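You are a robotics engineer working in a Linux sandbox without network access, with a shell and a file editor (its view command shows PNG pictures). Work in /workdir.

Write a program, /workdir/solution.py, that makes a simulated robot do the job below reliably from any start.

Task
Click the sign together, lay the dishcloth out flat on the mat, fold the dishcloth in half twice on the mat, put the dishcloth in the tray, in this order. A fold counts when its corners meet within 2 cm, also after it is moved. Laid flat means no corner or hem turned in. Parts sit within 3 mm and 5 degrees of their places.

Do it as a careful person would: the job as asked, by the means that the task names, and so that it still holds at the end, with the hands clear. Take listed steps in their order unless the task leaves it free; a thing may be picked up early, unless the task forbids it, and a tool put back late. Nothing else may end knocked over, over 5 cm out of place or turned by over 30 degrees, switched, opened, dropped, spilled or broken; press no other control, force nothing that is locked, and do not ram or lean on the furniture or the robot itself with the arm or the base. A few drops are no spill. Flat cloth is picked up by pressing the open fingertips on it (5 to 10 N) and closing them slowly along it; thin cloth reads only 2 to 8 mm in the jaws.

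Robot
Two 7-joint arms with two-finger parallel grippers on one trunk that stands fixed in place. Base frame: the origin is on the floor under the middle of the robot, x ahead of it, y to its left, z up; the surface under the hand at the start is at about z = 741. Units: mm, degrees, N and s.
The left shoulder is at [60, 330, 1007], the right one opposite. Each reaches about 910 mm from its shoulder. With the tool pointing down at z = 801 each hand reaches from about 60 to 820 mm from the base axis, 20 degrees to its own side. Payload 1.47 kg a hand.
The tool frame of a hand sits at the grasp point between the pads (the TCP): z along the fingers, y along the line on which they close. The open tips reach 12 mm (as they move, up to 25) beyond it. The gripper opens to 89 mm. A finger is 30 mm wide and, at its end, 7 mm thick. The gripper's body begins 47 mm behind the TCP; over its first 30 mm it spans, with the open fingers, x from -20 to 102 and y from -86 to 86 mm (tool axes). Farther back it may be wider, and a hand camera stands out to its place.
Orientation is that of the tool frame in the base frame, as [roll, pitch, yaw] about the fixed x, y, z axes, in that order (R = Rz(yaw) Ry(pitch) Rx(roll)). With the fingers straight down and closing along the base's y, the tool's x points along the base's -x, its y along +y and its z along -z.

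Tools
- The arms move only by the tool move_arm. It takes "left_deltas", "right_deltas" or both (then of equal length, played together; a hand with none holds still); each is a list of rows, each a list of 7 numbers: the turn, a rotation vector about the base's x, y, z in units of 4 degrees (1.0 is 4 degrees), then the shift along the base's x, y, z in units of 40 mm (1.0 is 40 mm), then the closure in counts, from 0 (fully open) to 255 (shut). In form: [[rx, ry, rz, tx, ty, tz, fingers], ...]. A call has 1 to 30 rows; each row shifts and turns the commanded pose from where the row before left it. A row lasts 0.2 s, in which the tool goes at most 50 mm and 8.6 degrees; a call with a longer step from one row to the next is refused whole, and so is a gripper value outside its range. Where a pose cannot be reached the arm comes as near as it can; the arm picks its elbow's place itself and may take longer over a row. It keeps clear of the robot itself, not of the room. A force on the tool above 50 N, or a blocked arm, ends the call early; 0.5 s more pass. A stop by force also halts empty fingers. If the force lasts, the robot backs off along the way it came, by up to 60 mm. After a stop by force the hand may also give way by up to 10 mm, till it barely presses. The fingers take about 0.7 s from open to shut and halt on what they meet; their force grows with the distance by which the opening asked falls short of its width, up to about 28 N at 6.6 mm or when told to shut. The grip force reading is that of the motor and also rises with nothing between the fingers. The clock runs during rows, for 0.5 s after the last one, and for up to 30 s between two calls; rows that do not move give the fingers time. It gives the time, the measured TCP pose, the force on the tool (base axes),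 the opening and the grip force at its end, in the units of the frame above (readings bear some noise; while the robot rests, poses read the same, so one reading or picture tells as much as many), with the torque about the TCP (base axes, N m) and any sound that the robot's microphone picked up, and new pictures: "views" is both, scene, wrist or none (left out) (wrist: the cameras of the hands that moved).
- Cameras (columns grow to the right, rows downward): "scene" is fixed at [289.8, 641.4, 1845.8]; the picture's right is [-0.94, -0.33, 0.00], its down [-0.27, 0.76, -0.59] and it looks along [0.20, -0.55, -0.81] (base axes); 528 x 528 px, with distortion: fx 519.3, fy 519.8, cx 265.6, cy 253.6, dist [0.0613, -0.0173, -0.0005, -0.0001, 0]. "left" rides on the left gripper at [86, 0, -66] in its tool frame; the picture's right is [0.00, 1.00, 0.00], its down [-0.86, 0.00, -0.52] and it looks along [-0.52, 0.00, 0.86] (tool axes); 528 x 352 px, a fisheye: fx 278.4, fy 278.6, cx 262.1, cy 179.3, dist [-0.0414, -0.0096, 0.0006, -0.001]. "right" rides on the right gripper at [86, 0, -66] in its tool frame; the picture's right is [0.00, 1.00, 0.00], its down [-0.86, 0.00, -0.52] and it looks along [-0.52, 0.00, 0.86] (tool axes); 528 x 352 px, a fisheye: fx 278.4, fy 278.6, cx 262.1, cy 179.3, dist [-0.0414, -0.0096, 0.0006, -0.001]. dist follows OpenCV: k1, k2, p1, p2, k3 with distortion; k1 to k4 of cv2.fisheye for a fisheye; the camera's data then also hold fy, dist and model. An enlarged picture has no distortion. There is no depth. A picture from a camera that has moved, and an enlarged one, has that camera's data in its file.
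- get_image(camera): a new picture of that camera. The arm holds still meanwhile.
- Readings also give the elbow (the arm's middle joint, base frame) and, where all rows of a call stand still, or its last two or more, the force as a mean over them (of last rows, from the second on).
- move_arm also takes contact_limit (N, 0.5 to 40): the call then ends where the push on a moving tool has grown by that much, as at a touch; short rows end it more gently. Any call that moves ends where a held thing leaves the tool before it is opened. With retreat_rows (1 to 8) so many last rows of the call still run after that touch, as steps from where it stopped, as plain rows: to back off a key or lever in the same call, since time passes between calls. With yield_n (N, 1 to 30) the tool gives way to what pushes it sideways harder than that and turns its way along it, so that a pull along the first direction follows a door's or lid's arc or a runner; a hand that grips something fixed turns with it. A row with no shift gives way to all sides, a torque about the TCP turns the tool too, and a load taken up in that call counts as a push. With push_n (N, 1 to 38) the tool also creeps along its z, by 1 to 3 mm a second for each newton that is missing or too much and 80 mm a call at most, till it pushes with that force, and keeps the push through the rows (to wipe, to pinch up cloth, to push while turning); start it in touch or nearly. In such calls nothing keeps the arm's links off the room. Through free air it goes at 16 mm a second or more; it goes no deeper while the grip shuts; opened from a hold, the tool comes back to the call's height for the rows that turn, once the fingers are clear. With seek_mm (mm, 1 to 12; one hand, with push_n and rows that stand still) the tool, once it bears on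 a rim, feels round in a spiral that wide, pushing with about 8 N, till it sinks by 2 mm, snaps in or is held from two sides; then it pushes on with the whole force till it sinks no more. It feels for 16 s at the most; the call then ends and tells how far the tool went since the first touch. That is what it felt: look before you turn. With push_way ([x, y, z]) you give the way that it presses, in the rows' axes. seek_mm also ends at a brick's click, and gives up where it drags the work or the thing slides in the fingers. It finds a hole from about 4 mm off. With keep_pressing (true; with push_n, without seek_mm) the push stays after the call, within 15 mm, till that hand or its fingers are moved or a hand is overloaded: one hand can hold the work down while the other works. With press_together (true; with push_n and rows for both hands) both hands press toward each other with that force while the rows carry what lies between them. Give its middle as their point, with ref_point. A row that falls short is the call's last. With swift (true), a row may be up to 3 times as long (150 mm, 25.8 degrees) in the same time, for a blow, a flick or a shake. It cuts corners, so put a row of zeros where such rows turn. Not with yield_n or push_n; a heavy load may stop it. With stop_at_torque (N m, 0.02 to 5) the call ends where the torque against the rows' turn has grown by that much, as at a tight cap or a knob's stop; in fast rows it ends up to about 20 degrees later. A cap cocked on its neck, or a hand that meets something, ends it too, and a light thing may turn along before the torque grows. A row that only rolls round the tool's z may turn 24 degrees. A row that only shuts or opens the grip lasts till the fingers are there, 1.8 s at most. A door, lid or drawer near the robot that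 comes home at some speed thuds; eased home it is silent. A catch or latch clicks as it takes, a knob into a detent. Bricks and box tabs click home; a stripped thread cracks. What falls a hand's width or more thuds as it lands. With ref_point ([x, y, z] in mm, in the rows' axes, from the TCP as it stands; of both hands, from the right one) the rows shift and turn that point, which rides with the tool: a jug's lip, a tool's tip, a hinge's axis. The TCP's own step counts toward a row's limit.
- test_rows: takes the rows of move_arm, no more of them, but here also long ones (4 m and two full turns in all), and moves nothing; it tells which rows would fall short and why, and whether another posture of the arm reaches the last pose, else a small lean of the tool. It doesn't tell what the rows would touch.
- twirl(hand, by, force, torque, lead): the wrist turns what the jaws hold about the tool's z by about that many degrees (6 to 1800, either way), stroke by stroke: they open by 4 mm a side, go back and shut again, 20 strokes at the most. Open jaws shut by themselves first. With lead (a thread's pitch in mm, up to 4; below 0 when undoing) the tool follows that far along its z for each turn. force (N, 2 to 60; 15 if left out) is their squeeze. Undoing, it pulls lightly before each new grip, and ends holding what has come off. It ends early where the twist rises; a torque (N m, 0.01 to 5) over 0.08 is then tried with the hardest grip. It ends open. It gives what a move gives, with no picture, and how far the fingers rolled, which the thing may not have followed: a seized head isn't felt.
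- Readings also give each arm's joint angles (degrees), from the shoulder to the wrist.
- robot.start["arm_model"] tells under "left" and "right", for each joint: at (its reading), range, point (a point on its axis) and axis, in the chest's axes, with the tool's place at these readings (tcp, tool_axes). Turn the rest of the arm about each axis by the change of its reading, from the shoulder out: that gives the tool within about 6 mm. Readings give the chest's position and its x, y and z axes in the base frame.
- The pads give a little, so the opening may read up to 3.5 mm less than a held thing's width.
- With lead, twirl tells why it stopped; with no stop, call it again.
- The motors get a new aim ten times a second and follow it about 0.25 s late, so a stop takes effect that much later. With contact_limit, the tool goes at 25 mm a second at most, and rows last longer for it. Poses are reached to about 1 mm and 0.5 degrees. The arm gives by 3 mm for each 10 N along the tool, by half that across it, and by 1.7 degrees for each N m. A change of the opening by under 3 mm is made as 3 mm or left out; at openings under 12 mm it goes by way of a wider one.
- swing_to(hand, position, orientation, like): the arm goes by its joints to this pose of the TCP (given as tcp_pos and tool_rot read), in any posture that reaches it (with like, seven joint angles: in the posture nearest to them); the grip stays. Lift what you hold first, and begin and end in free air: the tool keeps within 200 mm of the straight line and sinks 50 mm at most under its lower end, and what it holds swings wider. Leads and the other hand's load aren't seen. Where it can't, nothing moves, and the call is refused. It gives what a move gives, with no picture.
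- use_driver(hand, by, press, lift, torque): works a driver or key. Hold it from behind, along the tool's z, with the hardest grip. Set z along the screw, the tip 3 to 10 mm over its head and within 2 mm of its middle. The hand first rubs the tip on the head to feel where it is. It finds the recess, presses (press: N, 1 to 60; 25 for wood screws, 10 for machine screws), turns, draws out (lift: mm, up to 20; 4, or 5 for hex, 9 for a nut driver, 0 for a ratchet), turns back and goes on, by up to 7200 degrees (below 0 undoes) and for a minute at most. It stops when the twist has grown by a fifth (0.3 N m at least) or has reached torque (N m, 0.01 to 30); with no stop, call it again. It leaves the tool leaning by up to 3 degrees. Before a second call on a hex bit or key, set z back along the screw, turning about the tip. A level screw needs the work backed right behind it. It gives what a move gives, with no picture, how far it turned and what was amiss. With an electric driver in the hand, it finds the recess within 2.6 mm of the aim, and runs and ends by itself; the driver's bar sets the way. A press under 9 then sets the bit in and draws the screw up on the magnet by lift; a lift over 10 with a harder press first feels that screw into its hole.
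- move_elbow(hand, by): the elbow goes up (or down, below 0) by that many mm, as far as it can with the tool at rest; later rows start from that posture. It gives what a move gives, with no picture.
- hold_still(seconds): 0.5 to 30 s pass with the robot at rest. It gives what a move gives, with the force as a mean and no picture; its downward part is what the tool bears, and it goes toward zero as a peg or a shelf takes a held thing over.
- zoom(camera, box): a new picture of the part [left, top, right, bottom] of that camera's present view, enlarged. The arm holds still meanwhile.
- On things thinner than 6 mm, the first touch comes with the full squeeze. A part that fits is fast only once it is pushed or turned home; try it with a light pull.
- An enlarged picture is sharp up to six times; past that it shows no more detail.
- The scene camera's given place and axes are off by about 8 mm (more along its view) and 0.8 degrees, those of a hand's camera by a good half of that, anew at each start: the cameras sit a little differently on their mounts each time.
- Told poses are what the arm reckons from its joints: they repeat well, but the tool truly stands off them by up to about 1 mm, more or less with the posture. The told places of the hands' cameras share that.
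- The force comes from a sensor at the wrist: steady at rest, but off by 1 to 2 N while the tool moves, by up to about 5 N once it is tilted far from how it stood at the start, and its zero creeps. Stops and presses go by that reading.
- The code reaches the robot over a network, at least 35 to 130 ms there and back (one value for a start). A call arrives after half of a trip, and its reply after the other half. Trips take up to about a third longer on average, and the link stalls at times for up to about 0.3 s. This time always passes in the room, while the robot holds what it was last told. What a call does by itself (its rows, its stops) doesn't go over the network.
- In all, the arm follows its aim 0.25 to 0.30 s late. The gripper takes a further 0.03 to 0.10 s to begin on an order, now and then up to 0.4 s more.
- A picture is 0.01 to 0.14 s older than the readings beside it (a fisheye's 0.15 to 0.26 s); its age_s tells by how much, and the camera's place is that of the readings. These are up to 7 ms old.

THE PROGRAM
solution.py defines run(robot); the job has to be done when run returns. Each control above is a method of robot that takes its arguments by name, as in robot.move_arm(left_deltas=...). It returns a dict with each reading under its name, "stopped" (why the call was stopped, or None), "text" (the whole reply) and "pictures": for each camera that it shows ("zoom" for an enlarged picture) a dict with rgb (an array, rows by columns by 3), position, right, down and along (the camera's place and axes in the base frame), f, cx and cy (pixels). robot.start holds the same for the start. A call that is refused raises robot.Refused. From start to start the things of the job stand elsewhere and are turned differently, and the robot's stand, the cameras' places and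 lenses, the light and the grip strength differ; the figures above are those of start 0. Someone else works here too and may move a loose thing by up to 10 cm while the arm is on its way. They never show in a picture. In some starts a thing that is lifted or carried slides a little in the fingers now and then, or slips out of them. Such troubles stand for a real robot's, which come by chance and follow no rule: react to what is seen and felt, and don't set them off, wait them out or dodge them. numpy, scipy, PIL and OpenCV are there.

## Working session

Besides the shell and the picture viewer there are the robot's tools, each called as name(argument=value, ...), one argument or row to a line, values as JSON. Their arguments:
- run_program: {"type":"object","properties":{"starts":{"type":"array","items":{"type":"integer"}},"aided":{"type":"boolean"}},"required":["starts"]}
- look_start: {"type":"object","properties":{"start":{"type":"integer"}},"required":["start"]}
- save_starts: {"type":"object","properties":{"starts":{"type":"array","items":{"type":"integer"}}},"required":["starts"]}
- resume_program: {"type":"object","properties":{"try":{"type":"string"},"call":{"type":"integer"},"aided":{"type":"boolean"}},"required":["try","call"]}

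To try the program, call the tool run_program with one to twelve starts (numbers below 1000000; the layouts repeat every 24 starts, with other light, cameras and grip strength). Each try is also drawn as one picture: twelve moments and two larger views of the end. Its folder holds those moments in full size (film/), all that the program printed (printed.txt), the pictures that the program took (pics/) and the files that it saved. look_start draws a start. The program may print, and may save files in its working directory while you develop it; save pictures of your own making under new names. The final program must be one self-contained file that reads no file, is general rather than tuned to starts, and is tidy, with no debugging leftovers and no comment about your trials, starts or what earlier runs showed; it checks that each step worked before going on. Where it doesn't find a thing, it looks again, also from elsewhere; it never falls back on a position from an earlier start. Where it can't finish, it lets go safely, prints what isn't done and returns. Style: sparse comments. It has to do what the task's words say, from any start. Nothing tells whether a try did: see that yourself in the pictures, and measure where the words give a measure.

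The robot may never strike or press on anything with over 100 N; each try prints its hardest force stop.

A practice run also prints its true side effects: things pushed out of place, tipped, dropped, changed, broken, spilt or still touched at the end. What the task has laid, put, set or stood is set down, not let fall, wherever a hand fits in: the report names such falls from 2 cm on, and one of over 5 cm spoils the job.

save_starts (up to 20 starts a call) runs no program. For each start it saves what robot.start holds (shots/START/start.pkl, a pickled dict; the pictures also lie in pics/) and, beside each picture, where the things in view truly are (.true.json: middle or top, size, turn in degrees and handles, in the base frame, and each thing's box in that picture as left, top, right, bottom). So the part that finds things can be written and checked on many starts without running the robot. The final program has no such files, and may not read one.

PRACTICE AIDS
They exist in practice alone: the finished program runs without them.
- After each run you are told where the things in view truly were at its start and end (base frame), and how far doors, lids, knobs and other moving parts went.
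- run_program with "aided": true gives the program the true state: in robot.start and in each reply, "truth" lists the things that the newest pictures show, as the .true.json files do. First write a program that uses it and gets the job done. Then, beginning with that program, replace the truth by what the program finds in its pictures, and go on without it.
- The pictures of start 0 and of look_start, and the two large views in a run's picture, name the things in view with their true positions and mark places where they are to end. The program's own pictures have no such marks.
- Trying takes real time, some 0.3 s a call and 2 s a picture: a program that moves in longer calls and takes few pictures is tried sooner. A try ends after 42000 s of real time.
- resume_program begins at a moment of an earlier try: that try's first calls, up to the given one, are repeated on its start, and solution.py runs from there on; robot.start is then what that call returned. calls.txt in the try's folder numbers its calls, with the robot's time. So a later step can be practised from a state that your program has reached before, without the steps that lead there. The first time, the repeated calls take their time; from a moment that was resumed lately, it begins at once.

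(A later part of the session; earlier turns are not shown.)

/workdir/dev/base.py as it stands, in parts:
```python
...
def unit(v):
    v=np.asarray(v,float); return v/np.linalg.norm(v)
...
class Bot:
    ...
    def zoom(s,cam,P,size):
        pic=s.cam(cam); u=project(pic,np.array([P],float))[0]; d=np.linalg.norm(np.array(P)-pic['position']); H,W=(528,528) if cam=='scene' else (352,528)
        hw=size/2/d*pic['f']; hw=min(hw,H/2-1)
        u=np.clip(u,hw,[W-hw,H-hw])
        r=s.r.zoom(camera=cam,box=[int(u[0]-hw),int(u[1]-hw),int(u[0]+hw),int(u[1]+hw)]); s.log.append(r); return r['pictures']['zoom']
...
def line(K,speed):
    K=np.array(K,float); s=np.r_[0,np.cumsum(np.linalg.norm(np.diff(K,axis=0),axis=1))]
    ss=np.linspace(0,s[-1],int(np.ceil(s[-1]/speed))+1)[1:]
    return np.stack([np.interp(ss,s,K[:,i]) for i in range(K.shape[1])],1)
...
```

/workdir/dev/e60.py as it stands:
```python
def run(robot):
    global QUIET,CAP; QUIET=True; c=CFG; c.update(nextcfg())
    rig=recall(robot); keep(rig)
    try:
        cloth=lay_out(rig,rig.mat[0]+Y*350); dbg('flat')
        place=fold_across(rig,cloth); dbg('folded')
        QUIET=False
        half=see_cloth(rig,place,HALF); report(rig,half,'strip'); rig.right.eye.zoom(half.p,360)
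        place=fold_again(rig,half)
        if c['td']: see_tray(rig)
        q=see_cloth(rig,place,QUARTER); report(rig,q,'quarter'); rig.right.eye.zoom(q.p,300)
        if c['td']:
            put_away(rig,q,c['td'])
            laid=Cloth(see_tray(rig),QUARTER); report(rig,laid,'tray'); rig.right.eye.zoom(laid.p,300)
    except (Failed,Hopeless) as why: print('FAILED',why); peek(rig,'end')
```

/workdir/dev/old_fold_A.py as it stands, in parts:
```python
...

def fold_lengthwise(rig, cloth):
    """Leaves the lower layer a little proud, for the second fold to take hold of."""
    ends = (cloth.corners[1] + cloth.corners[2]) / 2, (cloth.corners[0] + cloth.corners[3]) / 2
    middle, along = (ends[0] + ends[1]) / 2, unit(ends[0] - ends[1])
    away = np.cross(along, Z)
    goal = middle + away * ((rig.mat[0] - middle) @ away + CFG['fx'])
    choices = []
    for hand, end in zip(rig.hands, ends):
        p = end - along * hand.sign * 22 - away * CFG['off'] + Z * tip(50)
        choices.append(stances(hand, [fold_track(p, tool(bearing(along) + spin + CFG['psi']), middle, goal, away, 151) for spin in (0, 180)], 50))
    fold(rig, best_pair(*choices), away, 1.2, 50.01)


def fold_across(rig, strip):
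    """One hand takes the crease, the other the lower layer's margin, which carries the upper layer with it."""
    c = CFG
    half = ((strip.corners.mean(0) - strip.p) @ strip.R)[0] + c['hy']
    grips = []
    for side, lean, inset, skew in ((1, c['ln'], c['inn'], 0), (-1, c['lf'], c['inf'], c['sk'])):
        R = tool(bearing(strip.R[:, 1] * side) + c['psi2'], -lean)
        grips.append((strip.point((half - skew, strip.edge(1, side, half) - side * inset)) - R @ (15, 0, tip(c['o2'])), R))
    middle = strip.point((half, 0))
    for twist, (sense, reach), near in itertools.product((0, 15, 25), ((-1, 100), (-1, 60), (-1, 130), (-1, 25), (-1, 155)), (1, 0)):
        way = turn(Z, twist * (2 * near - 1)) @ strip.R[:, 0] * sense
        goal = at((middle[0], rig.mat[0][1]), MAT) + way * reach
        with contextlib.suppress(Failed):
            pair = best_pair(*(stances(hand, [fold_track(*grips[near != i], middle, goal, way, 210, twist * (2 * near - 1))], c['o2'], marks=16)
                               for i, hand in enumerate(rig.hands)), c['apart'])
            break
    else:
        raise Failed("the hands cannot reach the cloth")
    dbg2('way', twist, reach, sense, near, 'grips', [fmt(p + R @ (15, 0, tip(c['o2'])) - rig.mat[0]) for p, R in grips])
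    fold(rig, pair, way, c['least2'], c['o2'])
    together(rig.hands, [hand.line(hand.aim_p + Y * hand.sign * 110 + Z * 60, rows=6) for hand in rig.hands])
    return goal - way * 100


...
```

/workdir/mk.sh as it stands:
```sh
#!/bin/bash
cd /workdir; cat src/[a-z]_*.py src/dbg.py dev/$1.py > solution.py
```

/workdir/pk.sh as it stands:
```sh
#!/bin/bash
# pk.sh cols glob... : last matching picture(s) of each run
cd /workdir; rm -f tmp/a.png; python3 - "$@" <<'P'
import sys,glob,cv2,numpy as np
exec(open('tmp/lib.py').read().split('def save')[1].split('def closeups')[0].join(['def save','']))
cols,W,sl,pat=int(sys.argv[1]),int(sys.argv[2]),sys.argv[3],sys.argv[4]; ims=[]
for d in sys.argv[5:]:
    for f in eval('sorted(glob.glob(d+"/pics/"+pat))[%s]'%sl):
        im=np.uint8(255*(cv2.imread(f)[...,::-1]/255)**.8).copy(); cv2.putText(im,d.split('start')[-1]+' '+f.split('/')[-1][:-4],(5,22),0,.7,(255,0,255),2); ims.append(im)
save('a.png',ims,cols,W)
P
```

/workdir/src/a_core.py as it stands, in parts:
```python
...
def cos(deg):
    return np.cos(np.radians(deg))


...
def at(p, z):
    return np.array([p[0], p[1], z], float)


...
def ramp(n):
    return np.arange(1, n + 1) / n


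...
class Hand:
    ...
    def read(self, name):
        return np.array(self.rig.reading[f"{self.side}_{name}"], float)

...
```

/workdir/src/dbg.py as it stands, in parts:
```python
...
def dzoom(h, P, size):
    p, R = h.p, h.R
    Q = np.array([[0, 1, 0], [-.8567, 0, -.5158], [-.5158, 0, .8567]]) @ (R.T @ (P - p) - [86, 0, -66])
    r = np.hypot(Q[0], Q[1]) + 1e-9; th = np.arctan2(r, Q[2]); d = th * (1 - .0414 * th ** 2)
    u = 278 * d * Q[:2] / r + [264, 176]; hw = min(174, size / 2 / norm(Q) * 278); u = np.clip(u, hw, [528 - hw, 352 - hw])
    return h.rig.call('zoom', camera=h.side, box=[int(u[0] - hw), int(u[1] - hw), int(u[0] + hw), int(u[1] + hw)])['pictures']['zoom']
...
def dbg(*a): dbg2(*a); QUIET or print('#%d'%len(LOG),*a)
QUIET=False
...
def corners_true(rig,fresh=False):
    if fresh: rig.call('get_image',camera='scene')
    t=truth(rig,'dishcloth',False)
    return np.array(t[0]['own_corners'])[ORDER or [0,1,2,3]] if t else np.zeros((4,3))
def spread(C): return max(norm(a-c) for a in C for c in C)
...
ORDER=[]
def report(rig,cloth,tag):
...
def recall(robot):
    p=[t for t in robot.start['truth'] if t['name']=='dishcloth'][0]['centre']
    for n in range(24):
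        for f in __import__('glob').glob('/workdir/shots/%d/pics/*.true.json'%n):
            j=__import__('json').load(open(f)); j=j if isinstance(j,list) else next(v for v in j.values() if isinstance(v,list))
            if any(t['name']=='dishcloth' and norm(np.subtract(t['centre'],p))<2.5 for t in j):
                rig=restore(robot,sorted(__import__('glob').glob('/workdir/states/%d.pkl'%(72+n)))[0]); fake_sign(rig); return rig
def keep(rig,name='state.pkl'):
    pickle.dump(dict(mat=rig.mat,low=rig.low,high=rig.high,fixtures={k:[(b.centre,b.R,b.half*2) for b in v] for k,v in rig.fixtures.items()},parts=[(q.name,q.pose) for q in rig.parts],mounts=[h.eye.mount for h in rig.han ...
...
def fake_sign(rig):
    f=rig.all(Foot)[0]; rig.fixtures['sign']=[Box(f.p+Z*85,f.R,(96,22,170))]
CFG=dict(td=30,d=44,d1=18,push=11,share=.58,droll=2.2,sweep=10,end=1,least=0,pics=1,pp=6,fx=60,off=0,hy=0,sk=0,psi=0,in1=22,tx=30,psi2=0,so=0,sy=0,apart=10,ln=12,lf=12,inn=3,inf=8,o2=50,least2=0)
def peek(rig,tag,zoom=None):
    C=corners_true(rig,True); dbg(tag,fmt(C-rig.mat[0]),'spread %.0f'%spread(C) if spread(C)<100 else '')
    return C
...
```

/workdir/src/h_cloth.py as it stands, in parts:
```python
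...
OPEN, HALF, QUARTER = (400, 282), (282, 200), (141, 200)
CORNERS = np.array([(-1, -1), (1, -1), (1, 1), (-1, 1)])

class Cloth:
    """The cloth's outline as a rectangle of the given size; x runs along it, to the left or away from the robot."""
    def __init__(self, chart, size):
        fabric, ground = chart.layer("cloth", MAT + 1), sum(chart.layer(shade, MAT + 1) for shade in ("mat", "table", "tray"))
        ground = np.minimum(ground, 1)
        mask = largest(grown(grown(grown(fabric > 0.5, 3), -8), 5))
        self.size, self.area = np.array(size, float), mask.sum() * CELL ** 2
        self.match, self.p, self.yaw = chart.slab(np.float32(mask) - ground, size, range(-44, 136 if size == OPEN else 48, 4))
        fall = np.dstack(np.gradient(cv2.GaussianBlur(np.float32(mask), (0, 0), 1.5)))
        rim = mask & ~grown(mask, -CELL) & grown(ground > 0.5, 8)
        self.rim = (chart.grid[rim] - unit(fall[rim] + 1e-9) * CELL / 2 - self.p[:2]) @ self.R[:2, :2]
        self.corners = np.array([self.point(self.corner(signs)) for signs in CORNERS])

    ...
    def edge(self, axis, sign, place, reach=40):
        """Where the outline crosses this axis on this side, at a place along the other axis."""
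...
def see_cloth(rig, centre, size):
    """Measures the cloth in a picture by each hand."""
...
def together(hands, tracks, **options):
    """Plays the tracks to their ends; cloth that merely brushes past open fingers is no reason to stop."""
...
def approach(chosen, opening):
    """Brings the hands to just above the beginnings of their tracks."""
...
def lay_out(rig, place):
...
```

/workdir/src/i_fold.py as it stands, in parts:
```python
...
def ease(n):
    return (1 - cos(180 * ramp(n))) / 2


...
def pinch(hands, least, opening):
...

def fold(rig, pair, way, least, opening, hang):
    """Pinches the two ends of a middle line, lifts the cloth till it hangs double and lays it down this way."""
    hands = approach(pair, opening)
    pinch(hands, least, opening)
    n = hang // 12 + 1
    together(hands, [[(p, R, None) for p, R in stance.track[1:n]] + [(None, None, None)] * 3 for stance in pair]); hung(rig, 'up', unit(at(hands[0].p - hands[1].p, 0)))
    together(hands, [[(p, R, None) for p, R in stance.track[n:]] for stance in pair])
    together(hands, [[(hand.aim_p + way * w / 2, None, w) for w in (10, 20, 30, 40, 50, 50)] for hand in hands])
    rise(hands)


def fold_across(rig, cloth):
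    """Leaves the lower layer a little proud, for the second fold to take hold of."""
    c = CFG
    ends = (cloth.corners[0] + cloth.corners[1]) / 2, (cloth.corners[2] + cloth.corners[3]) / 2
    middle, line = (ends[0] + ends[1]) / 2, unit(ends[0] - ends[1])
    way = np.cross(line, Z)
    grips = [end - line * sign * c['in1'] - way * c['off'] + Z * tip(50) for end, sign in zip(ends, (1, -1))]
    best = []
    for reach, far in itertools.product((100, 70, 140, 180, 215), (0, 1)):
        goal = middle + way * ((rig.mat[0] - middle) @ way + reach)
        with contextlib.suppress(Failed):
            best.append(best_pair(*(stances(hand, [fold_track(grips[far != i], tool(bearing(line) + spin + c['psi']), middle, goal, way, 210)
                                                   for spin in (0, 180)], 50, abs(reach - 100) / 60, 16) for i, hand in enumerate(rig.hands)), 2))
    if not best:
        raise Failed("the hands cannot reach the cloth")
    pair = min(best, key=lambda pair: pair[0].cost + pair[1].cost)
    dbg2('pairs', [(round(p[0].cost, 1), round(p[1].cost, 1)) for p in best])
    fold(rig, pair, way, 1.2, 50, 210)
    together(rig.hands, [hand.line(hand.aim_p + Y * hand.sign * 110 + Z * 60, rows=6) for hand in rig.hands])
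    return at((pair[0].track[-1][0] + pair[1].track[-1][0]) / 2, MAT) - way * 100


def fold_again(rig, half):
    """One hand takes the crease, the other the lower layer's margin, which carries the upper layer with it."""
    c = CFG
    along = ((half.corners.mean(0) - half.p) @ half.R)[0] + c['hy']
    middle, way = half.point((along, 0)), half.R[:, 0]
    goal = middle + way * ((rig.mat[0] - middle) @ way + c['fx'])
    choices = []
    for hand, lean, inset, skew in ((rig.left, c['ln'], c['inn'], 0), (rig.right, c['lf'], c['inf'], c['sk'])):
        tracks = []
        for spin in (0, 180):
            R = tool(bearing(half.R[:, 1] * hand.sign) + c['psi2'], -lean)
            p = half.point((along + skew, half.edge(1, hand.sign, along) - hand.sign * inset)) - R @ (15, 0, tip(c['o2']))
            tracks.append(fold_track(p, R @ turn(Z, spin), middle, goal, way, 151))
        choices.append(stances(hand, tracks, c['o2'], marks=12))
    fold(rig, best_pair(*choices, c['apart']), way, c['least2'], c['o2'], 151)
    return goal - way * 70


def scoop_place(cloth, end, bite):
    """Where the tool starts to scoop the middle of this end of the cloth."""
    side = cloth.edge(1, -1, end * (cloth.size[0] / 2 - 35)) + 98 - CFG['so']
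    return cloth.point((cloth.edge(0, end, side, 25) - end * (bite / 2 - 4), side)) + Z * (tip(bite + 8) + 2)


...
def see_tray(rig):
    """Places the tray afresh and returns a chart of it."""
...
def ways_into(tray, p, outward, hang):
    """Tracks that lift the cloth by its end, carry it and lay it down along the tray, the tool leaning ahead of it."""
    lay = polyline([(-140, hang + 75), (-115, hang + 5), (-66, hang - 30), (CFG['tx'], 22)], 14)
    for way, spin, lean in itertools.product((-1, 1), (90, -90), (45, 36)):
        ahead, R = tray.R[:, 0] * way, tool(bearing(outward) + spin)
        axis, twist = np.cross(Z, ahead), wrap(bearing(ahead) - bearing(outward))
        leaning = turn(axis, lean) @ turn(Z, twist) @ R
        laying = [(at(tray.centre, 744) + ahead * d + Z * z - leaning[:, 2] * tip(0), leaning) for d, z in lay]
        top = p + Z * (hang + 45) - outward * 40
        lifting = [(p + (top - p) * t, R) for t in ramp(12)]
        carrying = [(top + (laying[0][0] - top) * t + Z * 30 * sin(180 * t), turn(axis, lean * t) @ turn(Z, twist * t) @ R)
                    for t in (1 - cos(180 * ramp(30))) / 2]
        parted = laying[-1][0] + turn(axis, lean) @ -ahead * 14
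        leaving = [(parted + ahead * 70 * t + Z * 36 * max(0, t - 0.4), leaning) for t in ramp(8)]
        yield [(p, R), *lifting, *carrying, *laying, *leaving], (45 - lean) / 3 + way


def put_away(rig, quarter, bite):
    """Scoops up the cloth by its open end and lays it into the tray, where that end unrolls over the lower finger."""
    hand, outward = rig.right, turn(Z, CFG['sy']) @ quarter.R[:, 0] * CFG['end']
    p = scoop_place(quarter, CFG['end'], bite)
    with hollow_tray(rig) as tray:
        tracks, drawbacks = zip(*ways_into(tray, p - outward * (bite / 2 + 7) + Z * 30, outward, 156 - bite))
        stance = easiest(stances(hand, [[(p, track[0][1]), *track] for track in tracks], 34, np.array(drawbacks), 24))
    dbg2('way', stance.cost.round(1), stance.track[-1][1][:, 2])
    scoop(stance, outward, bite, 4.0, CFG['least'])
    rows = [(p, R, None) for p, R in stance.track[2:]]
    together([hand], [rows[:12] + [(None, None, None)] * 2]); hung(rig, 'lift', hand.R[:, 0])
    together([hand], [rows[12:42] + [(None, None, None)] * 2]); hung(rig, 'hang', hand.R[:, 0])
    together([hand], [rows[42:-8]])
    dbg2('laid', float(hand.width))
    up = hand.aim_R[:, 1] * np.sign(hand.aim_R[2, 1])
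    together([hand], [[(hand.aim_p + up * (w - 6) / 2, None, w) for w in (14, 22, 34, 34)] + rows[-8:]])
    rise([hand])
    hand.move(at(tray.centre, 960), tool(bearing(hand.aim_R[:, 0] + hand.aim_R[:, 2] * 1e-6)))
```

run_program(
  starts=[72,75,77,78,79,80,81,82],
  aided=true,
)

```text
start 72: the program ran to its end; ended at 224 s after 109 calls; force stops 0; side effects: show towel is still touched; picture: runs/113_start72/film.png
truly, at the start (base frame, mm): card frame middle [678.0, -317.0, 769.0], turned -164.0 degrees; offer card middle [693.0, 149.0, 778.0], turned -87.0 degrees; header clip middle [689.0, 272.0, 755.0], turned 82.0 degrees; sign post middle [685.0, -209.0, 749.0], turned 176.0 degrees; sign post middle [670.0, -111.0, 749.0], turned 98.0 degrees; dishcloth middle [458.0, 253.0, 739.0], its own corners [[316.0, 462.0, 741.0], [273.0, 199.0, 674.0], [592.0, 52.0, 742.0], [691.0, 315.0, 741.0]], 100% lying open; mat top [490.0, -100.0, 741.0], turned -90.0 degrees; show tray top [545.0, -543.0, 744.0], turned -80.0 degrees
truly, at the end (base frame, mm): card frame middle [678.0, -317.0, 769.0], turned -164.0 degrees; offer card middle [693.0, 149.0, 778.0], turned -87.0 degrees; header clip middle [689.0, 272.0, 755.0], turned 82.0 degrees; sign post middle [685.0, -209.0, 749.0], turned 176.0 degrees; sign post middle [670.0, -111.0, 749.0], turned 98.0 degrees; dishcloth middle [489.0, -235.0, 847.0], its own corners [[402.0, -265.0, 745.0], [523.0, -292.0, 742.0], [513.0, -174.0, 791.0], [511.0, -159.0, 791.0]], 16% lying open; mat top [490.0, -100.0, 741.0], turned -90.0 degrees; show tray top [545.0, -543.0, 744.0], turned -80.0 degrees; sign foot middle [715.0, 0.0, 752.0], turned -90.0 degrees; tray middle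 [545.0, -543.0, 771.0], turned -80.0 degrees
CFG psi=8
#60 strip m0.94 a0.98 yaw -3 top-bottom [16,54] [0,17]
#71 up [[-138,-22],[-28,-2],[-141,-22]] S158 [2.4, 3.1]
#96 quarter m0.98 a1.43 yaw -2 [[-203,28],[-31,119],[-206,34]] SPREAD 209
#104 scoop 2.7 2.4
#107 lift [[-129,-50],[-22,-3],[-135,-49]] S158 [2.4]
FAILED move_arm was refused: row 13 steps farther than a row can; nothing moved
#108 end [[23,-74,50],[33,-194,1],[-88,-167,4],[21,-59,50]]

start 75: the program ran to its end; ended at 265 s after 128 calls; force stops 0; side effects: none; picture: runs/113_start75/film.png
truly, at the start (base frame, mm): card frame middle [620.0, -316.0, 769.0], turned -156.0 degrees; offer card middle [679.0, 106.0, 778.0], turned -88.0 degrees; header clip middle [637.0, 122.0, 755.0], turned -90.0 degrees; sign post middle [657.0, -143.0, 749.0], turned 165.0 degrees; sign post middle [663.0, -226.0, 749.0], turned -94.0 degrees; dishcloth middle [408.0, 213.0, 740.0], its own corners [[218.0, 345.0, 702.0], [217.0, 64.0, 725.0], [614.0, 87.0, 741.0], [593.0, 368.0, 741.0]], 100% lying open; mat top [440.0, -150.0, 741.0], turned -90.0 degrees; show tray top [544.0, -545.0, 744.0], turned -101.0 degrees; card block middle [677.0, 106.0, 750.0], turned -88.0 degrees; sign foot middle [665.0, -50.0, 752.0], turned -90.0 degrees; leaflet middle [838.0, -18.0, 873.0], turned -98.0 degrees
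truly, at the end (base frame, mm): card frame middle [620.0, -316.0, 769.0], turned -156.0 degrees; offer card middle [679.0, 106.0, 778.0], turned -88.0 degrees; header clip middle [637.0, 122.0, 755.0], turned -90.0 degrees; sign post middle [657.0, -143.0, 749.0], turned 165.0 degrees; sign post middle [663.0, -226.0, 749.0], turned -94.0 degrees; dishcloth middle [586.0, -565.0, 761.0], its own corners [[606.0, -472.0, 745.0], [621.0, -474.0, 758.0], [672.0, -511.0, 745.0], [632.0, -551.0, 746.0]], 25% lying open; mat top [440.0, -150.0, 741.0], turned -90.0 degrees; show tray top [544.0, -545.0, 744.0], turned -101.0 degrees; tray middle [544.0, -545.0, 771.0], turned -101.0 degrees
CFG psi=0,so=30
#60 strip m0.91 a0.95 yaw 0 top-bottom [1,2] [4,-3]
#71 up [[-70,-24],[23,-1],[-55,-23]] S184 [2.3, 2.3]
#96 quarter m0.94 a1.43 yaw -37 [[-89,170],[82,170],[-85,177]] SPREAD 196
#108 scoop 3.3 2.0
#114 hang [[22,12],[5,-20],[70,9]] S74 [2.0]
#127 tray m0.74 a0.94 yaw 0 [[37,51],[-2,-15],[77,11]] SPREAD 83

start 77: the program ran to its end; ended at 220 s after 112 calls; force stops 0; side effects: show towel is still touched; picture: runs/113_start77/film.png
truly, at the start (base frame, mm): card frame middle [683.0, -55.0, 768.0], turned -178.0 degrees; offer card middle [697.0, 162.0, 778.0], turned -103.0 degrees; header clip middle [634.0, 251.0, 755.0], turned 95.0 degrees; sign post middle [738.0, -223.0, 749.0], turned 125.0 degrees; sign post middle [677.0, -166.0, 749.0], turned -86.0 degrees; dishcloth middle [400.0, 307.0, 739.0], its own corners [[221.0, 406.0, 675.0], [227.0, 132.0, 738.0], [622.0, 213.0, 741.0], [561.0, 488.0, 741.0]], 100% lying open; mat top [440.0, -50.0, 741.0], turned -90.0 degrees; show tray top [524.0, -487.0, 744.0], turned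 -81.0 degrees; sign foot middle [665.0, 50.0, 752.0], turned -90.0 degrees; card block middle [696.0, 162.0, 750.0], turned -103.0 degrees; tray middle [524.0, -487.0, 771.0], turned -81.0 degrees
truly, at the end (base frame, mm): card frame middle [683.0, -55.0, 768.0], turned -178.0 degrees; offer card middle [697.0, 162.0, 778.0], turned -103.0 degrees; header clip middle [634.0, 251.0, 755.0], turned 95.0 degrees; sign post middle [738.0, -223.0, 749.0], turned 125.0 degrees; sign post middle [677.0, -166.0, 749.0], turned -86.0 degrees; dishcloth middle [435.0, -130.0, 832.0], its own corners [[310.0, -173.0, 744.0], [468.0, -146.0, 742.0], [482.0, -80.0, 800.0], [469.0, -63.0, 797.0]], 21% lying open; mat top [440.0, -50.0, 741.0], turned -90.0 degrees; show tray top [524.0, -487.0, 744.0], turned -81.0 degrees; sign foot middle [665.0, 50.0, 752.0], turned -90.0 degrees; card block middle [696.0, 162.0, 750.0], turned -103.0 degrees; tray middle [524.0, -487.0, 771.0], turned -81.0 degrees
CFG psi=0
#61 strip m0.94 a0.97 yaw 0 top-bottom [1,2] [3,-3]
#72 up [[-97,-23],[-36,-1],[-108,-22]] S154 [2.4, 3.1]
#97 quarter m0.98 a1.43 yaw 4 [[-135,46],[-7,152],[-146,52]] SPREAD 171
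#107 scoop 6.1 2.0
FAILED move_arm was refused: row 12 steps farther than a row can; nothing moved
#111 end [[43,-32,59],[28,-98,1],[-130,-125,3],[29,-15,57]]

start 78: the program ran to its end; ended at 249 s after 126 calls; force stops 0; side effects: none; picture: runs/113_start78/film.png
truly, at the start (base frame, mm): card frame middle [730.0, -184.0, 768.0], turned 11.0 degrees; offer card middle [705.0, 273.0, 778.0], turned -88.0 degrees; header clip middle [632.0, 271.0, 755.0], turned 58.0 degrees; sign post middle [732.0, 163.0, 749.0], turned -108.0 degrees; sign post middle [698.0, 32.0, 749.0], turned -12.0 degrees; dishcloth middle [421.0, 375.0, 740.0], its own corners [[241.0, 553.0, 741.0], [213.0, 275.0, 709.0], [593.0, 205.0, 742.0], [638.0, 483.0, 741.0]], 100% lying open; mat top [440.0, 50.0, 741.0], turned -90.0 degrees; show tray top [475.0, -394.0, 744.0], turned -90.0 degrees; tray middle [475.0, -394.0, 771.0], turned -90.0 degrees; sign foot middle [665.0, 150.0, 752.0], turned -90.0 degrees; card block middle [703.0, 273.0, 750.0], turned -88.0 degrees
truly, at the end (base frame, mm): card frame middle [730.0, -184.0, 768.0], turned 11.0 degrees; offer card middle [705.0, 273.0, 778.0], turned -88.0 degrees; header clip middle [632.0, 271.0, 755.0], turned 58.0 degrees; sign post middle [732.0, 163.0, 749.0], turned -108.0 degrees; sign post middle [698.0, 32.0, 749.0], turned -12.0 degrees; dishcloth middle [418.0, -399.0, 758.0], its own corners [[346.0, -296.0, 752.0], [432.0, -340.0, 745.0], [383.0, -375.0, 750.0], [373.0, -334.0, 758.0]], 25% lying open; mat top [440.0, 50.0, 741.0], turned -90.0 degrees; show tray top [475.0, -394.0, 744.0], turned -90.0 degrees; tray middle [475.0, -394.0, 771.0], turned -90.0 degrees
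CFG psi=-8
#62 strip m0.95 a0.98 yaw 2 top-bottom [-5,2] [-3,-9]
#73 up [[-51,-26],[-29,0],[-62,-30]] S96 [2.8, 3.6]
#98 quarter m0.99 a1.23 yaw 4 [[-106,-22],[-39,76],[-98,13]] SPREAD 118
#106 scoop 6.4 2.0
#109 lift [[-92,-67],[-41,-3],[-59,-60]] S165 [2.0]
#112 hang [[10,-41],[-60,-11],[-2,-50]] S149 [2.0]
#125 tray m0.66 a0.90 yaw 34 [[1,60],[-85,46],[-38,45]] SPREAD 97

start 79: the program ran to its end; ended at 252 s after 129 calls; force stops 0; side effects: none; picture: runs/113_start79/film.png
truly, at the start (base frame, mm): card frame middle [712.0, -244.0, 768.0], turned 175.0 degrees; offer card middle [581.0, 219.0, 778.0], turned -60.0 degrees; header clip middle [592.0, 334.0, 755.0], turned -137.0 degrees; sign post middle [651.0, -147.0, 749.0], turned -98.0 degrees; sign post middle [597.0, -94.0, 749.0], turned 95.0 degrees; dishcloth middle [361.0, 337.0, 739.0], its own corners [[212.0, 542.0, 741.0], [173.0, 276.0, 679.0], [502.0, 141.0, 742.0], [592.0, 407.0, 741.0]], 100% lying open; mat top [390.0, -50.0, 741.0], turned -90.0 degrees; show tray top [499.0, -434.0, 744.0], turned -95.0 degrees; card block middle [579.0, 218.0, 750.0], turned -60.0 degrees; sign foot middle [615.0, 50.0, 752.0], turned -90.0 degrees; leaflet middle [812.0, 90.0, 873.0], turned -90.0 degrees
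truly, at the end (base frame, mm): card frame middle [712.0, -244.0, 768.0], turned 175.0 degrees; offer card middle [581.0, 219.0, 778.0], turned -60.0 degrees; header clip middle [586.0, 335.0, 755.0], turned -144.0 degrees; sign post middle [651.0, -147.0, 749.0], turned -98.0 degrees; sign post middle [597.0, -94.0, 749.0], turned 95.0 degrees; dishcloth middle [445.0, -436.0, 764.0], its own corners [[458.0, -350.0, 745.0], [448.0, -364.0, 747.0], [403.0, -381.0, 750.0], [398.0, -400.0, 753.0]], 24% lying open; mat top [390.0, -50.0, 741.0], turned -90.0 degrees; show tray top [499.0, -434.0, 744.0], turned -95.0 degrees; tray middle [499.0, -434.0, 771.0], turned -95.0 degrees
CFG psi=8,inf=22
#64 strip m0.93 a0.96 yaw 0 top-bottom [8,-3] [11,1]
#100 quarter m0.99 a1.54 yaw -1 [[-150,14],[21,156],[-146,46]] SPREAD 222
#109 scoop 6.3 2.1
#112 lift [[-50,-50],[97,-3],[-49,-47]] S191 [2.1]
#115 hang [[2,-36],[-12,2],[13,-36]] S104 [2.1]
#128 tray m0.61 a0.87 yaw -45 [[44,20],[-17,3],[61,10]] SPREAD 79

start 80: the program ran to its end; ended at 267 s after 136 calls; force stops 0; side effects: show towel is still touched; picture: runs/113_start80/film.png
truly, at the start (base frame, mm): card frame middle [684.0, -127.0, 768.0], turned -114.0 degrees; offer card middle [679.0, 257.0, 778.0], turned -88.0 degrees; header clip middle [702.0, 403.0, 755.0], turned 6.0 degrees; sign post middle [610.0, 261.0, 749.0], turned -27.0 degrees; sign post middle [803.0, -183.0, 749.0], turned 130.0 degrees; dishcloth middle [409.0, 314.0, 740.0], its own corners [[273.0, 526.0, 741.0], [222.0, 265.0, 677.0], [545.0, 121.0, 742.0], [633.0, 347.0, 741.0]], 97% lying open; mat top [440.0, 0.0, 741.0], turned -90.0 degrees; show tray top [522.0, -421.0, 744.0], turned -87.0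 degrees; card block middle [677.0, 256.0, 750.0], turned -88.0 degrees; sign foot middle [665.0, 100.0, 752.0], turned -90.0 degrees; tray middle [522.0, -421.0, 771.0], turned -87.0 degrees
truly, at the end (base frame, mm): card frame middle [684.0, -127.0, 768.0], turned -114.0 degrees; offer card middle [679.0, 257.0, 778.0], turned -88.0 degrees; header clip middle [702.0, 403.0, 755.0], turned 6.0 degrees; sign post middle [610.0, 261.0, 749.0], turned -27.0 degrees; sign post middle [803.0, -183.0, 749.0], turned 130.0 degrees; dishcloth middle [436.0, -119.0, 832.0], its own corners [[293.0, -120.0, 744.0], [463.0, -139.0, 742.0], [465.0, -44.0, 798.0], [456.0, -25.0, 803.0]], 22% lying open; mat top [440.0, 0.0, 741.0], turned -90.0 degrees; show tray top [528.0, -439.0, 744.0], turned -80.0 degrees; sign foot middle [665.0, 100.0, 752.0], turned -90.0 degrees; tray middle [528.0, -439.0, 772.0], turned -80.0 degrees
CFG psi=0,inf=22
#87 strip m0.94 a0.98 yaw 3 top-bottom [1,1] [5,-6]
#98 up [[-99,-23],[-54,-1],[-113,-22]] S185 [2.4, 2.4]
#123 quarter m0.99 a1.39 yaw 6 [[-129,44],[-37,145],[-148,50]] SPREAD 156
#131 scoop 2.4 2.0
#134 lift [[-92,-56],[-37,-2],[-105,-59]] S197 [2.0]
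FAILED move_arm was refused: row 12 steps farther than a row can; nothing moved
#135 end [[25,-46,57],[23,-141,1],[-147,-122,3],[16,-28,62]]

start 81: the program ran to its end; ended at 121 s after 62 calls; force stops 0; side effects: none; picture: runs/113_start81/film.png
truly, at the start (base frame, mm): card frame middle [617.0, -348.0, 769.0], turned 26.0 degrees; offer card middle [626.0, 85.0, 778.0], turned -78.0 degrees; header clip middle [719.0, 137.0, 755.0], turned -104.0 degrees; sign post middle [661.0, -264.0, 749.0], turned -124.0 degrees; sign post middle [740.0, -372.0, 749.0], turned -28.0 degrees; dishcloth middle [470.0, 277.0, 741.0], its own corners [[259.0, 416.0, 741.0], [270.0, 134.0, 741.0], [672.0, 145.0, 741.0], [661.0, 426.0, 741.0]], 100% lying open; mat top [440.0, -150.0, 741.0], turned -90.0 degrees; show tray top [560.0, -562.0, 744.0], turned -90.0 degrees; card block middle [625.0, 85.0, 750.0], turned -78.0 degrees; sign foot middle [665.0, -50.0, 752.0], turned -90.0 degrees; leaflet middle [859.0, -50.0, 873.0], turned -90.0 degrees
truly, at the end (base frame, mm): card frame middle [617.0, -348.0, 769.0], turned 26.0 degrees; offer card middle [626.0, 85.0, 778.0], turned -78.0 degrees; header clip middle [719.0, 137.0, 755.0], turned -104.0 degrees; sign post middle [661.0, -264.0, 749.0], turned -124.0 degrees; sign post middle [740.0, -372.0, 749.0], turned -28.0 degrees; dishcloth middle [434.0, -163.0, 743.0], its own corners [[288.0, -66.0, 743.0], [569.0, -74.0, 742.0], [571.0, -66.0, 742.0], [292.0, -69.0, 745.0]], 52% lying open; mat top [440.0, -150.0, 741.0], turned -90.0 degrees; show tray top [560.0, -562.0, 744.0], turned -90.0 degrees
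CFG psi=0,inf=14,so=20
#60 strip m0.87 a0.92 yaw 0 top-bottom [2,8] [4,-3]
FAILED the hands cannot reach the cloth
#62 end [[131,82,1],[129,74,1],[-152,82,2],[-148,79,4]]

start 82: the program ran to its end; ended at 187 s after 98 calls; force stops 0; side effects: none; picture: runs/113_start82/film.png
truly, at the start (base frame, mm): card frame middle [700.0, -240.0, 768.0], turned -79.0 degrees; offer card middle [743.0, 162.0, 778.0], turned -100.0 degrees; header clip middle [721.0, 269.0, 755.0], turned -3.0 degrees; sign post middle [676.0, -98.0, 750.0], turned -20.0 degrees; sign post middle [767.0, -70.0, 749.0], turned 109.0 degrees; dishcloth middle [461.0, 312.0, 740.0], its own corners [[267.0, 431.0, 698.0], [274.0, 153.0, 736.0], [673.0, 198.0, 741.0], [637.0, 477.0, 741.0]], 100% lying open; mat top [490.0, -50.0, 741.0], turned -90.0 degrees; show tray top [592.0, -472.0, 744.0], turned -91.0 degrees; sign foot middle [715.0, 50.0, 752.0], turned -90.0 degrees
truly, at the end (base frame, mm): card frame middle [700.0, -240.0, 768.0], turned -79.0 degrees; offer card middle [743.0, 162.0, 778.0], turned -100.0 degrees; header clip middle [721.0, 269.0, 755.0], turned -3.0 degrees; sign post middle [676.0, -98.0, 750.0], turned -20.0 degrees; sign post middle [767.0, -70.0, 749.0], turned 109.0 degrees; dishcloth middle [490.0, -187.0, 749.0], its own corners [[331.0, -224.0, 742.0], [488.0, -210.0, 742.0], [463.0, -76.0, 742.0], [428.0, -60.0, 742.0]], 40% lying open; mat top [490.0, -50.0, 741.0], turned -90.0 degrees; show tray top [592.0, -472.0, 744.0], turned -91.0 degrees
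CFG psi=0,sk=4,so=40
#60 strip m0.94 a0.98 yaw 0 top-bottom [0,1] [3,-3]
#71 up [[-90,-29],[-20,-1],[-105,-22]] S191 [2.4, 2.4]
#96 quarter m1.00 a1.57 yaw -46 [[76,113],[-122,100],[62,149]] SPREAD 198
FAILED the hand cannot reach the cloth
#98 end [[-27,-28,1],[-2,-162,1],[-159,-176,1],[-62,-12,1]]
```

```bash
cd /workdir; ./pk.sh 3 1500 "0:1" "*_zoom.png" runs/113_start75 runs/113_start77 runs/113_start78 runs/113_start79 runs/113_start81 runs/113_start72; grep -h pinch runs/113*/log.txt
```

```text
#41 pinch [2.7, 2.4]
#69 pinch [2.4, 7.5]
#41 pinch [2.3, 2.3]
#69 pinch [2.3, 6.3]
#42 pinch [2.4, 2.4]
#70 pinch [2.4, 4.8]
#43 pinch [2.8, 2.4]
#71 pinch [2.8, 6.9]
#45 pinch [2.4, 2.4]
#73 pinch [2.4, 2.1]
#68 pinch [2.4, 2.4]
#96 pinch [2.4, 6.0]
#41 pinch [2.4, 2.4]
#41 pinch [2.4, 2.4]
#69 pinch [2.4, 2.4]
```

View /workdir/tmp/a.png

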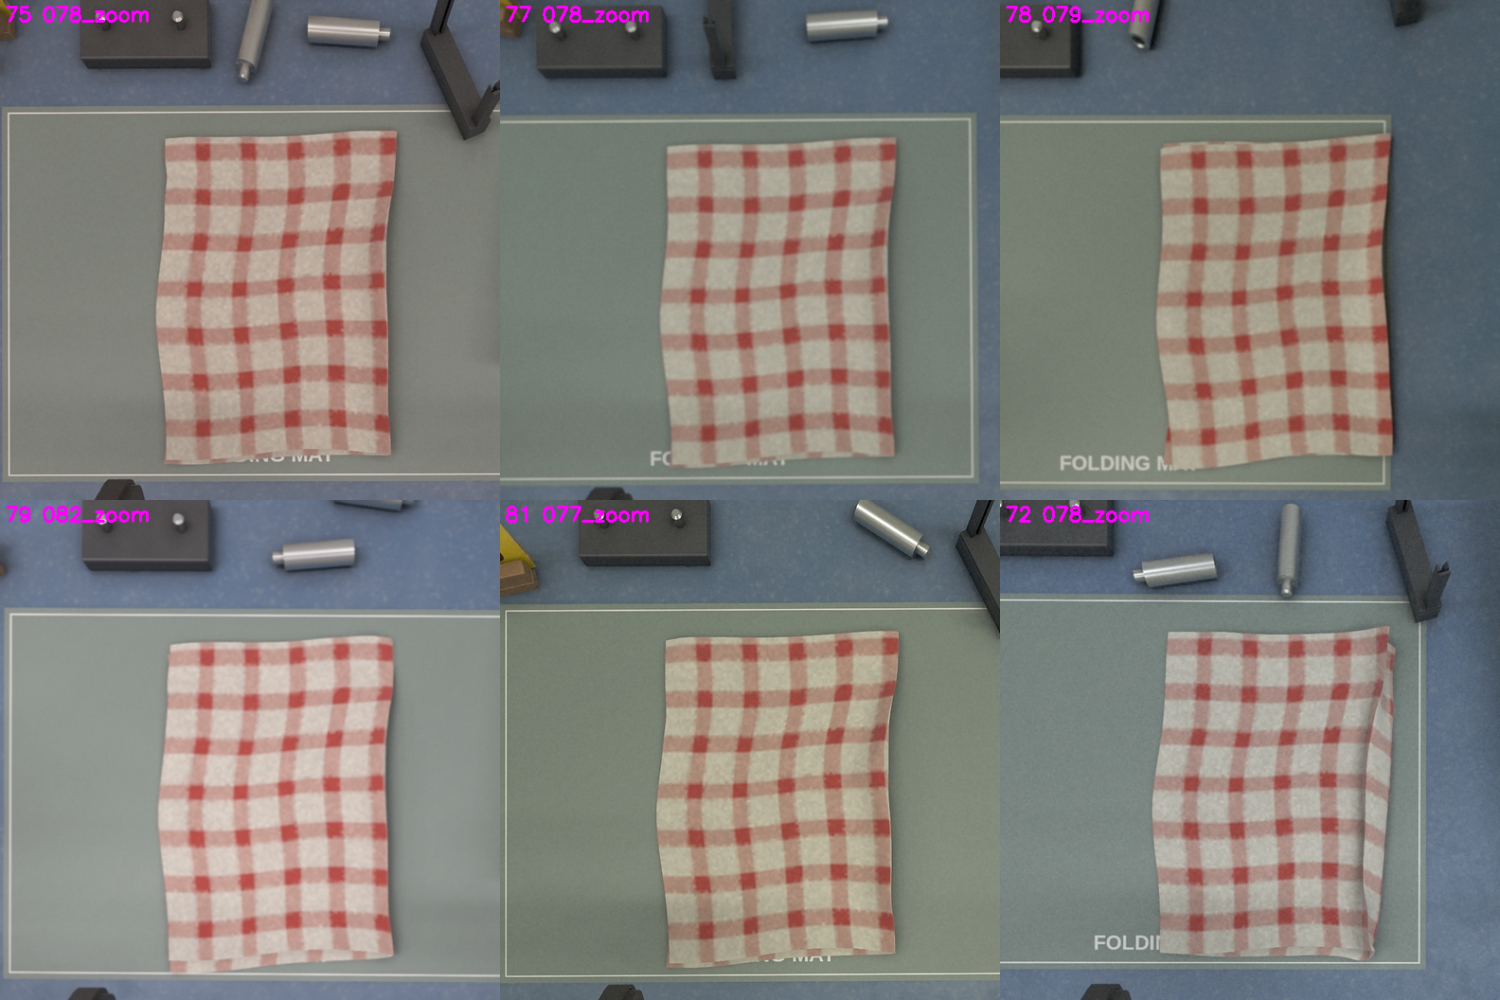

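```bash
cd /workdir && python3 - <<'P'
s=open('src/i_fold.py').read()
old=open('dev/old_fold_A.py').read()
s=s.replace('''def fold(rig, pair, way, least, opening, hang):
    """Pinches the two ends of a middle line, lifts the cloth till it hangs double and lays it down this way."""
    hands = approach(pair, opening)
    pinch(hands, least, opening)
''','''def fold(rig, pair, way, least, opening, hang, first=None):
    """Pinches the two ends of a middle line, lifts the cloth till it hangs double and lays it down this way."""
    hands = approach(pair, opening)
    if first and CFG['pull']:
        back = unit(at(first.p - first.other.p, 0))
        pinch([first], 0, opening)
        together([first], [first.line(first.aim_p + Z * CFG['pz'], step=4) + first.line(first.aim_p + Z * CFG['pz'] + back * CFG['pull'], step=4)[1:] + [(None, None, None)]])
        if CFG['pics'] > 1: dzoom(first.other, first.other.p - Z * 25, 90)
        pinch([first.other], least, opening)
    else:
        pinch(hands, least, opening)
    if first:
        back = unit(at(first.p - first.other.p, 0))
        pair = [s._replace(track=[(p + back * CFG['taut'] * (s.hand is first), R) for p, R in s.track]) for s in pair]
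''')
s=s.replace("way, c['least2'], c['o2'], 151)","way, c['least2'], c['o2'], 151, rig.right)")
s=s.replace("side = cloth.edge(1, -1, end * (cloth.size[0] / 2 - 35)) + 98 - CFG['so']","side = cloth.edge(1, -1, end * (cloth.size[0] / 2 - 35)) + cloth.size[1] / 2 - 2 + CFG['so'] * end")
s=s.replace("outward, 156 - bite))","outward, quarter.size[0] + 15 - bite))")
s=s.replace("[(-140, hang + 75), (-115, hang + 5), (-66, hang - 30), (CFG['tx'], 22)]","[(-150, hang + 75), (-125, hang + 5), (-76, hang - 30), (CFG['tx'], 22)]")
s=s.replace("(1 - cos(180 * ramp(30))) / 2]","ease(38)]").replace("rows[12:42]","rows[12:50]").replace("rows[42:-8]","rows[50:-8]")
open('src/i_fold.py','w').write(s)
a=old.index('def fold_lengthwise'); b=old.index('def scoop_place')
A=old[a:b].replace('def fold_across','def fold_across_A').replace("away, 1.2, 50.01)","away, 1.2, 50, 151)").replace("c['least2'], c['o2'])","c['least2'], c['o2'], 210, rig.hands[1 - near])")
e=open('dev/e60.py').read()
open('dev/e61.py','w').write(A+'''
def run(robot):
    global QUIET,CAP,HALF,QUARTER,YAWS; QUIET=True; c=CFG
    rig=recall(robot); keep(rig); line=[l for l in open('/workdir/dev/cfgs.txt') if l.startswith('%d '%rig.layout)][0][3:].strip(); print('CFG',line)
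    A='A=1' in line
    if A: c.update(end=-1,psi=8,sk=4,tx=14); HALF,QUARTER=(400,141),(200,141); YAWS=range(44,136,4)
    c.update(eval('dict(%s)'%line))
    try:
        cloth=lay_out(rig,rig.mat[0]+Y*350); dbg('flat')
        if A: ORDER[:]=[]; fold_lengthwise(rig,cloth); place=rig.mat[0]
        else: place=fold_across(rig,cloth)
        dbg('folded'); QUIET=False
        half=see_cloth(rig,place,HALF); report(rig,half,'strip')
        place=(fold_across_A if A else fold_again)(rig,half)
        if c['td']: see_tray(rig)
        q=see_cloth(rig,place,QUARTER); report(rig,q,'quarter'); rig.right.eye.zoom(q.p,300)
        if c['td'] and spread(corners_true(rig))<70:
            put_away(rig,q,c['td'])
            laid=Cloth(see_tray(rig),QUARTER); report(rig,laid,'tray'); rig.right.eye.zoom(laid.p,300)
    except (Failed,Hopeless) as why: print('FAILED',why); peek(rig,'end')
''')
s=open('src/h_cloth.py').read()
s=s.replace("range(-44, 136 if size == OPEN else 48, 4))","range(-44, 136, 4) if size == OPEN else YAWS)").replace("CORNERS = np","YAWS = range(-44, 48, 4)\nCORNERS = np")
open('src/h_cloth.py','w').write(s)
s=open('src/dbg.py').read()
s=s.replace("fake_sign(rig); return rig","fake_sign(rig); rig.layout=72+n; return rig").replace("in1=22,","in1=22,pull=0,pz=5,taut=0,")
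open('src/dbg.py','w').write(s)
P
cat > dev/cfgs.txt <<'P'
73 A=1,inf=8,so=-30
74 A=1,inf=22,so=0
78 A=1,inf=22,pull=8,taut=8,so=0
82 A=1,inf=35,so=-15
80 A=1,inf=35,pull=8,taut=8
72 inf=22,pull=12,taut=12,pics=2
75 inf=22,pull=20,taut=12,pics=2
77 inf=35,pull=12,taut=12,pics=2,so=30
79 inf=50,pull=15,taut=15,pics=2
P
./mk.sh e61
```

```text
(no output)
```

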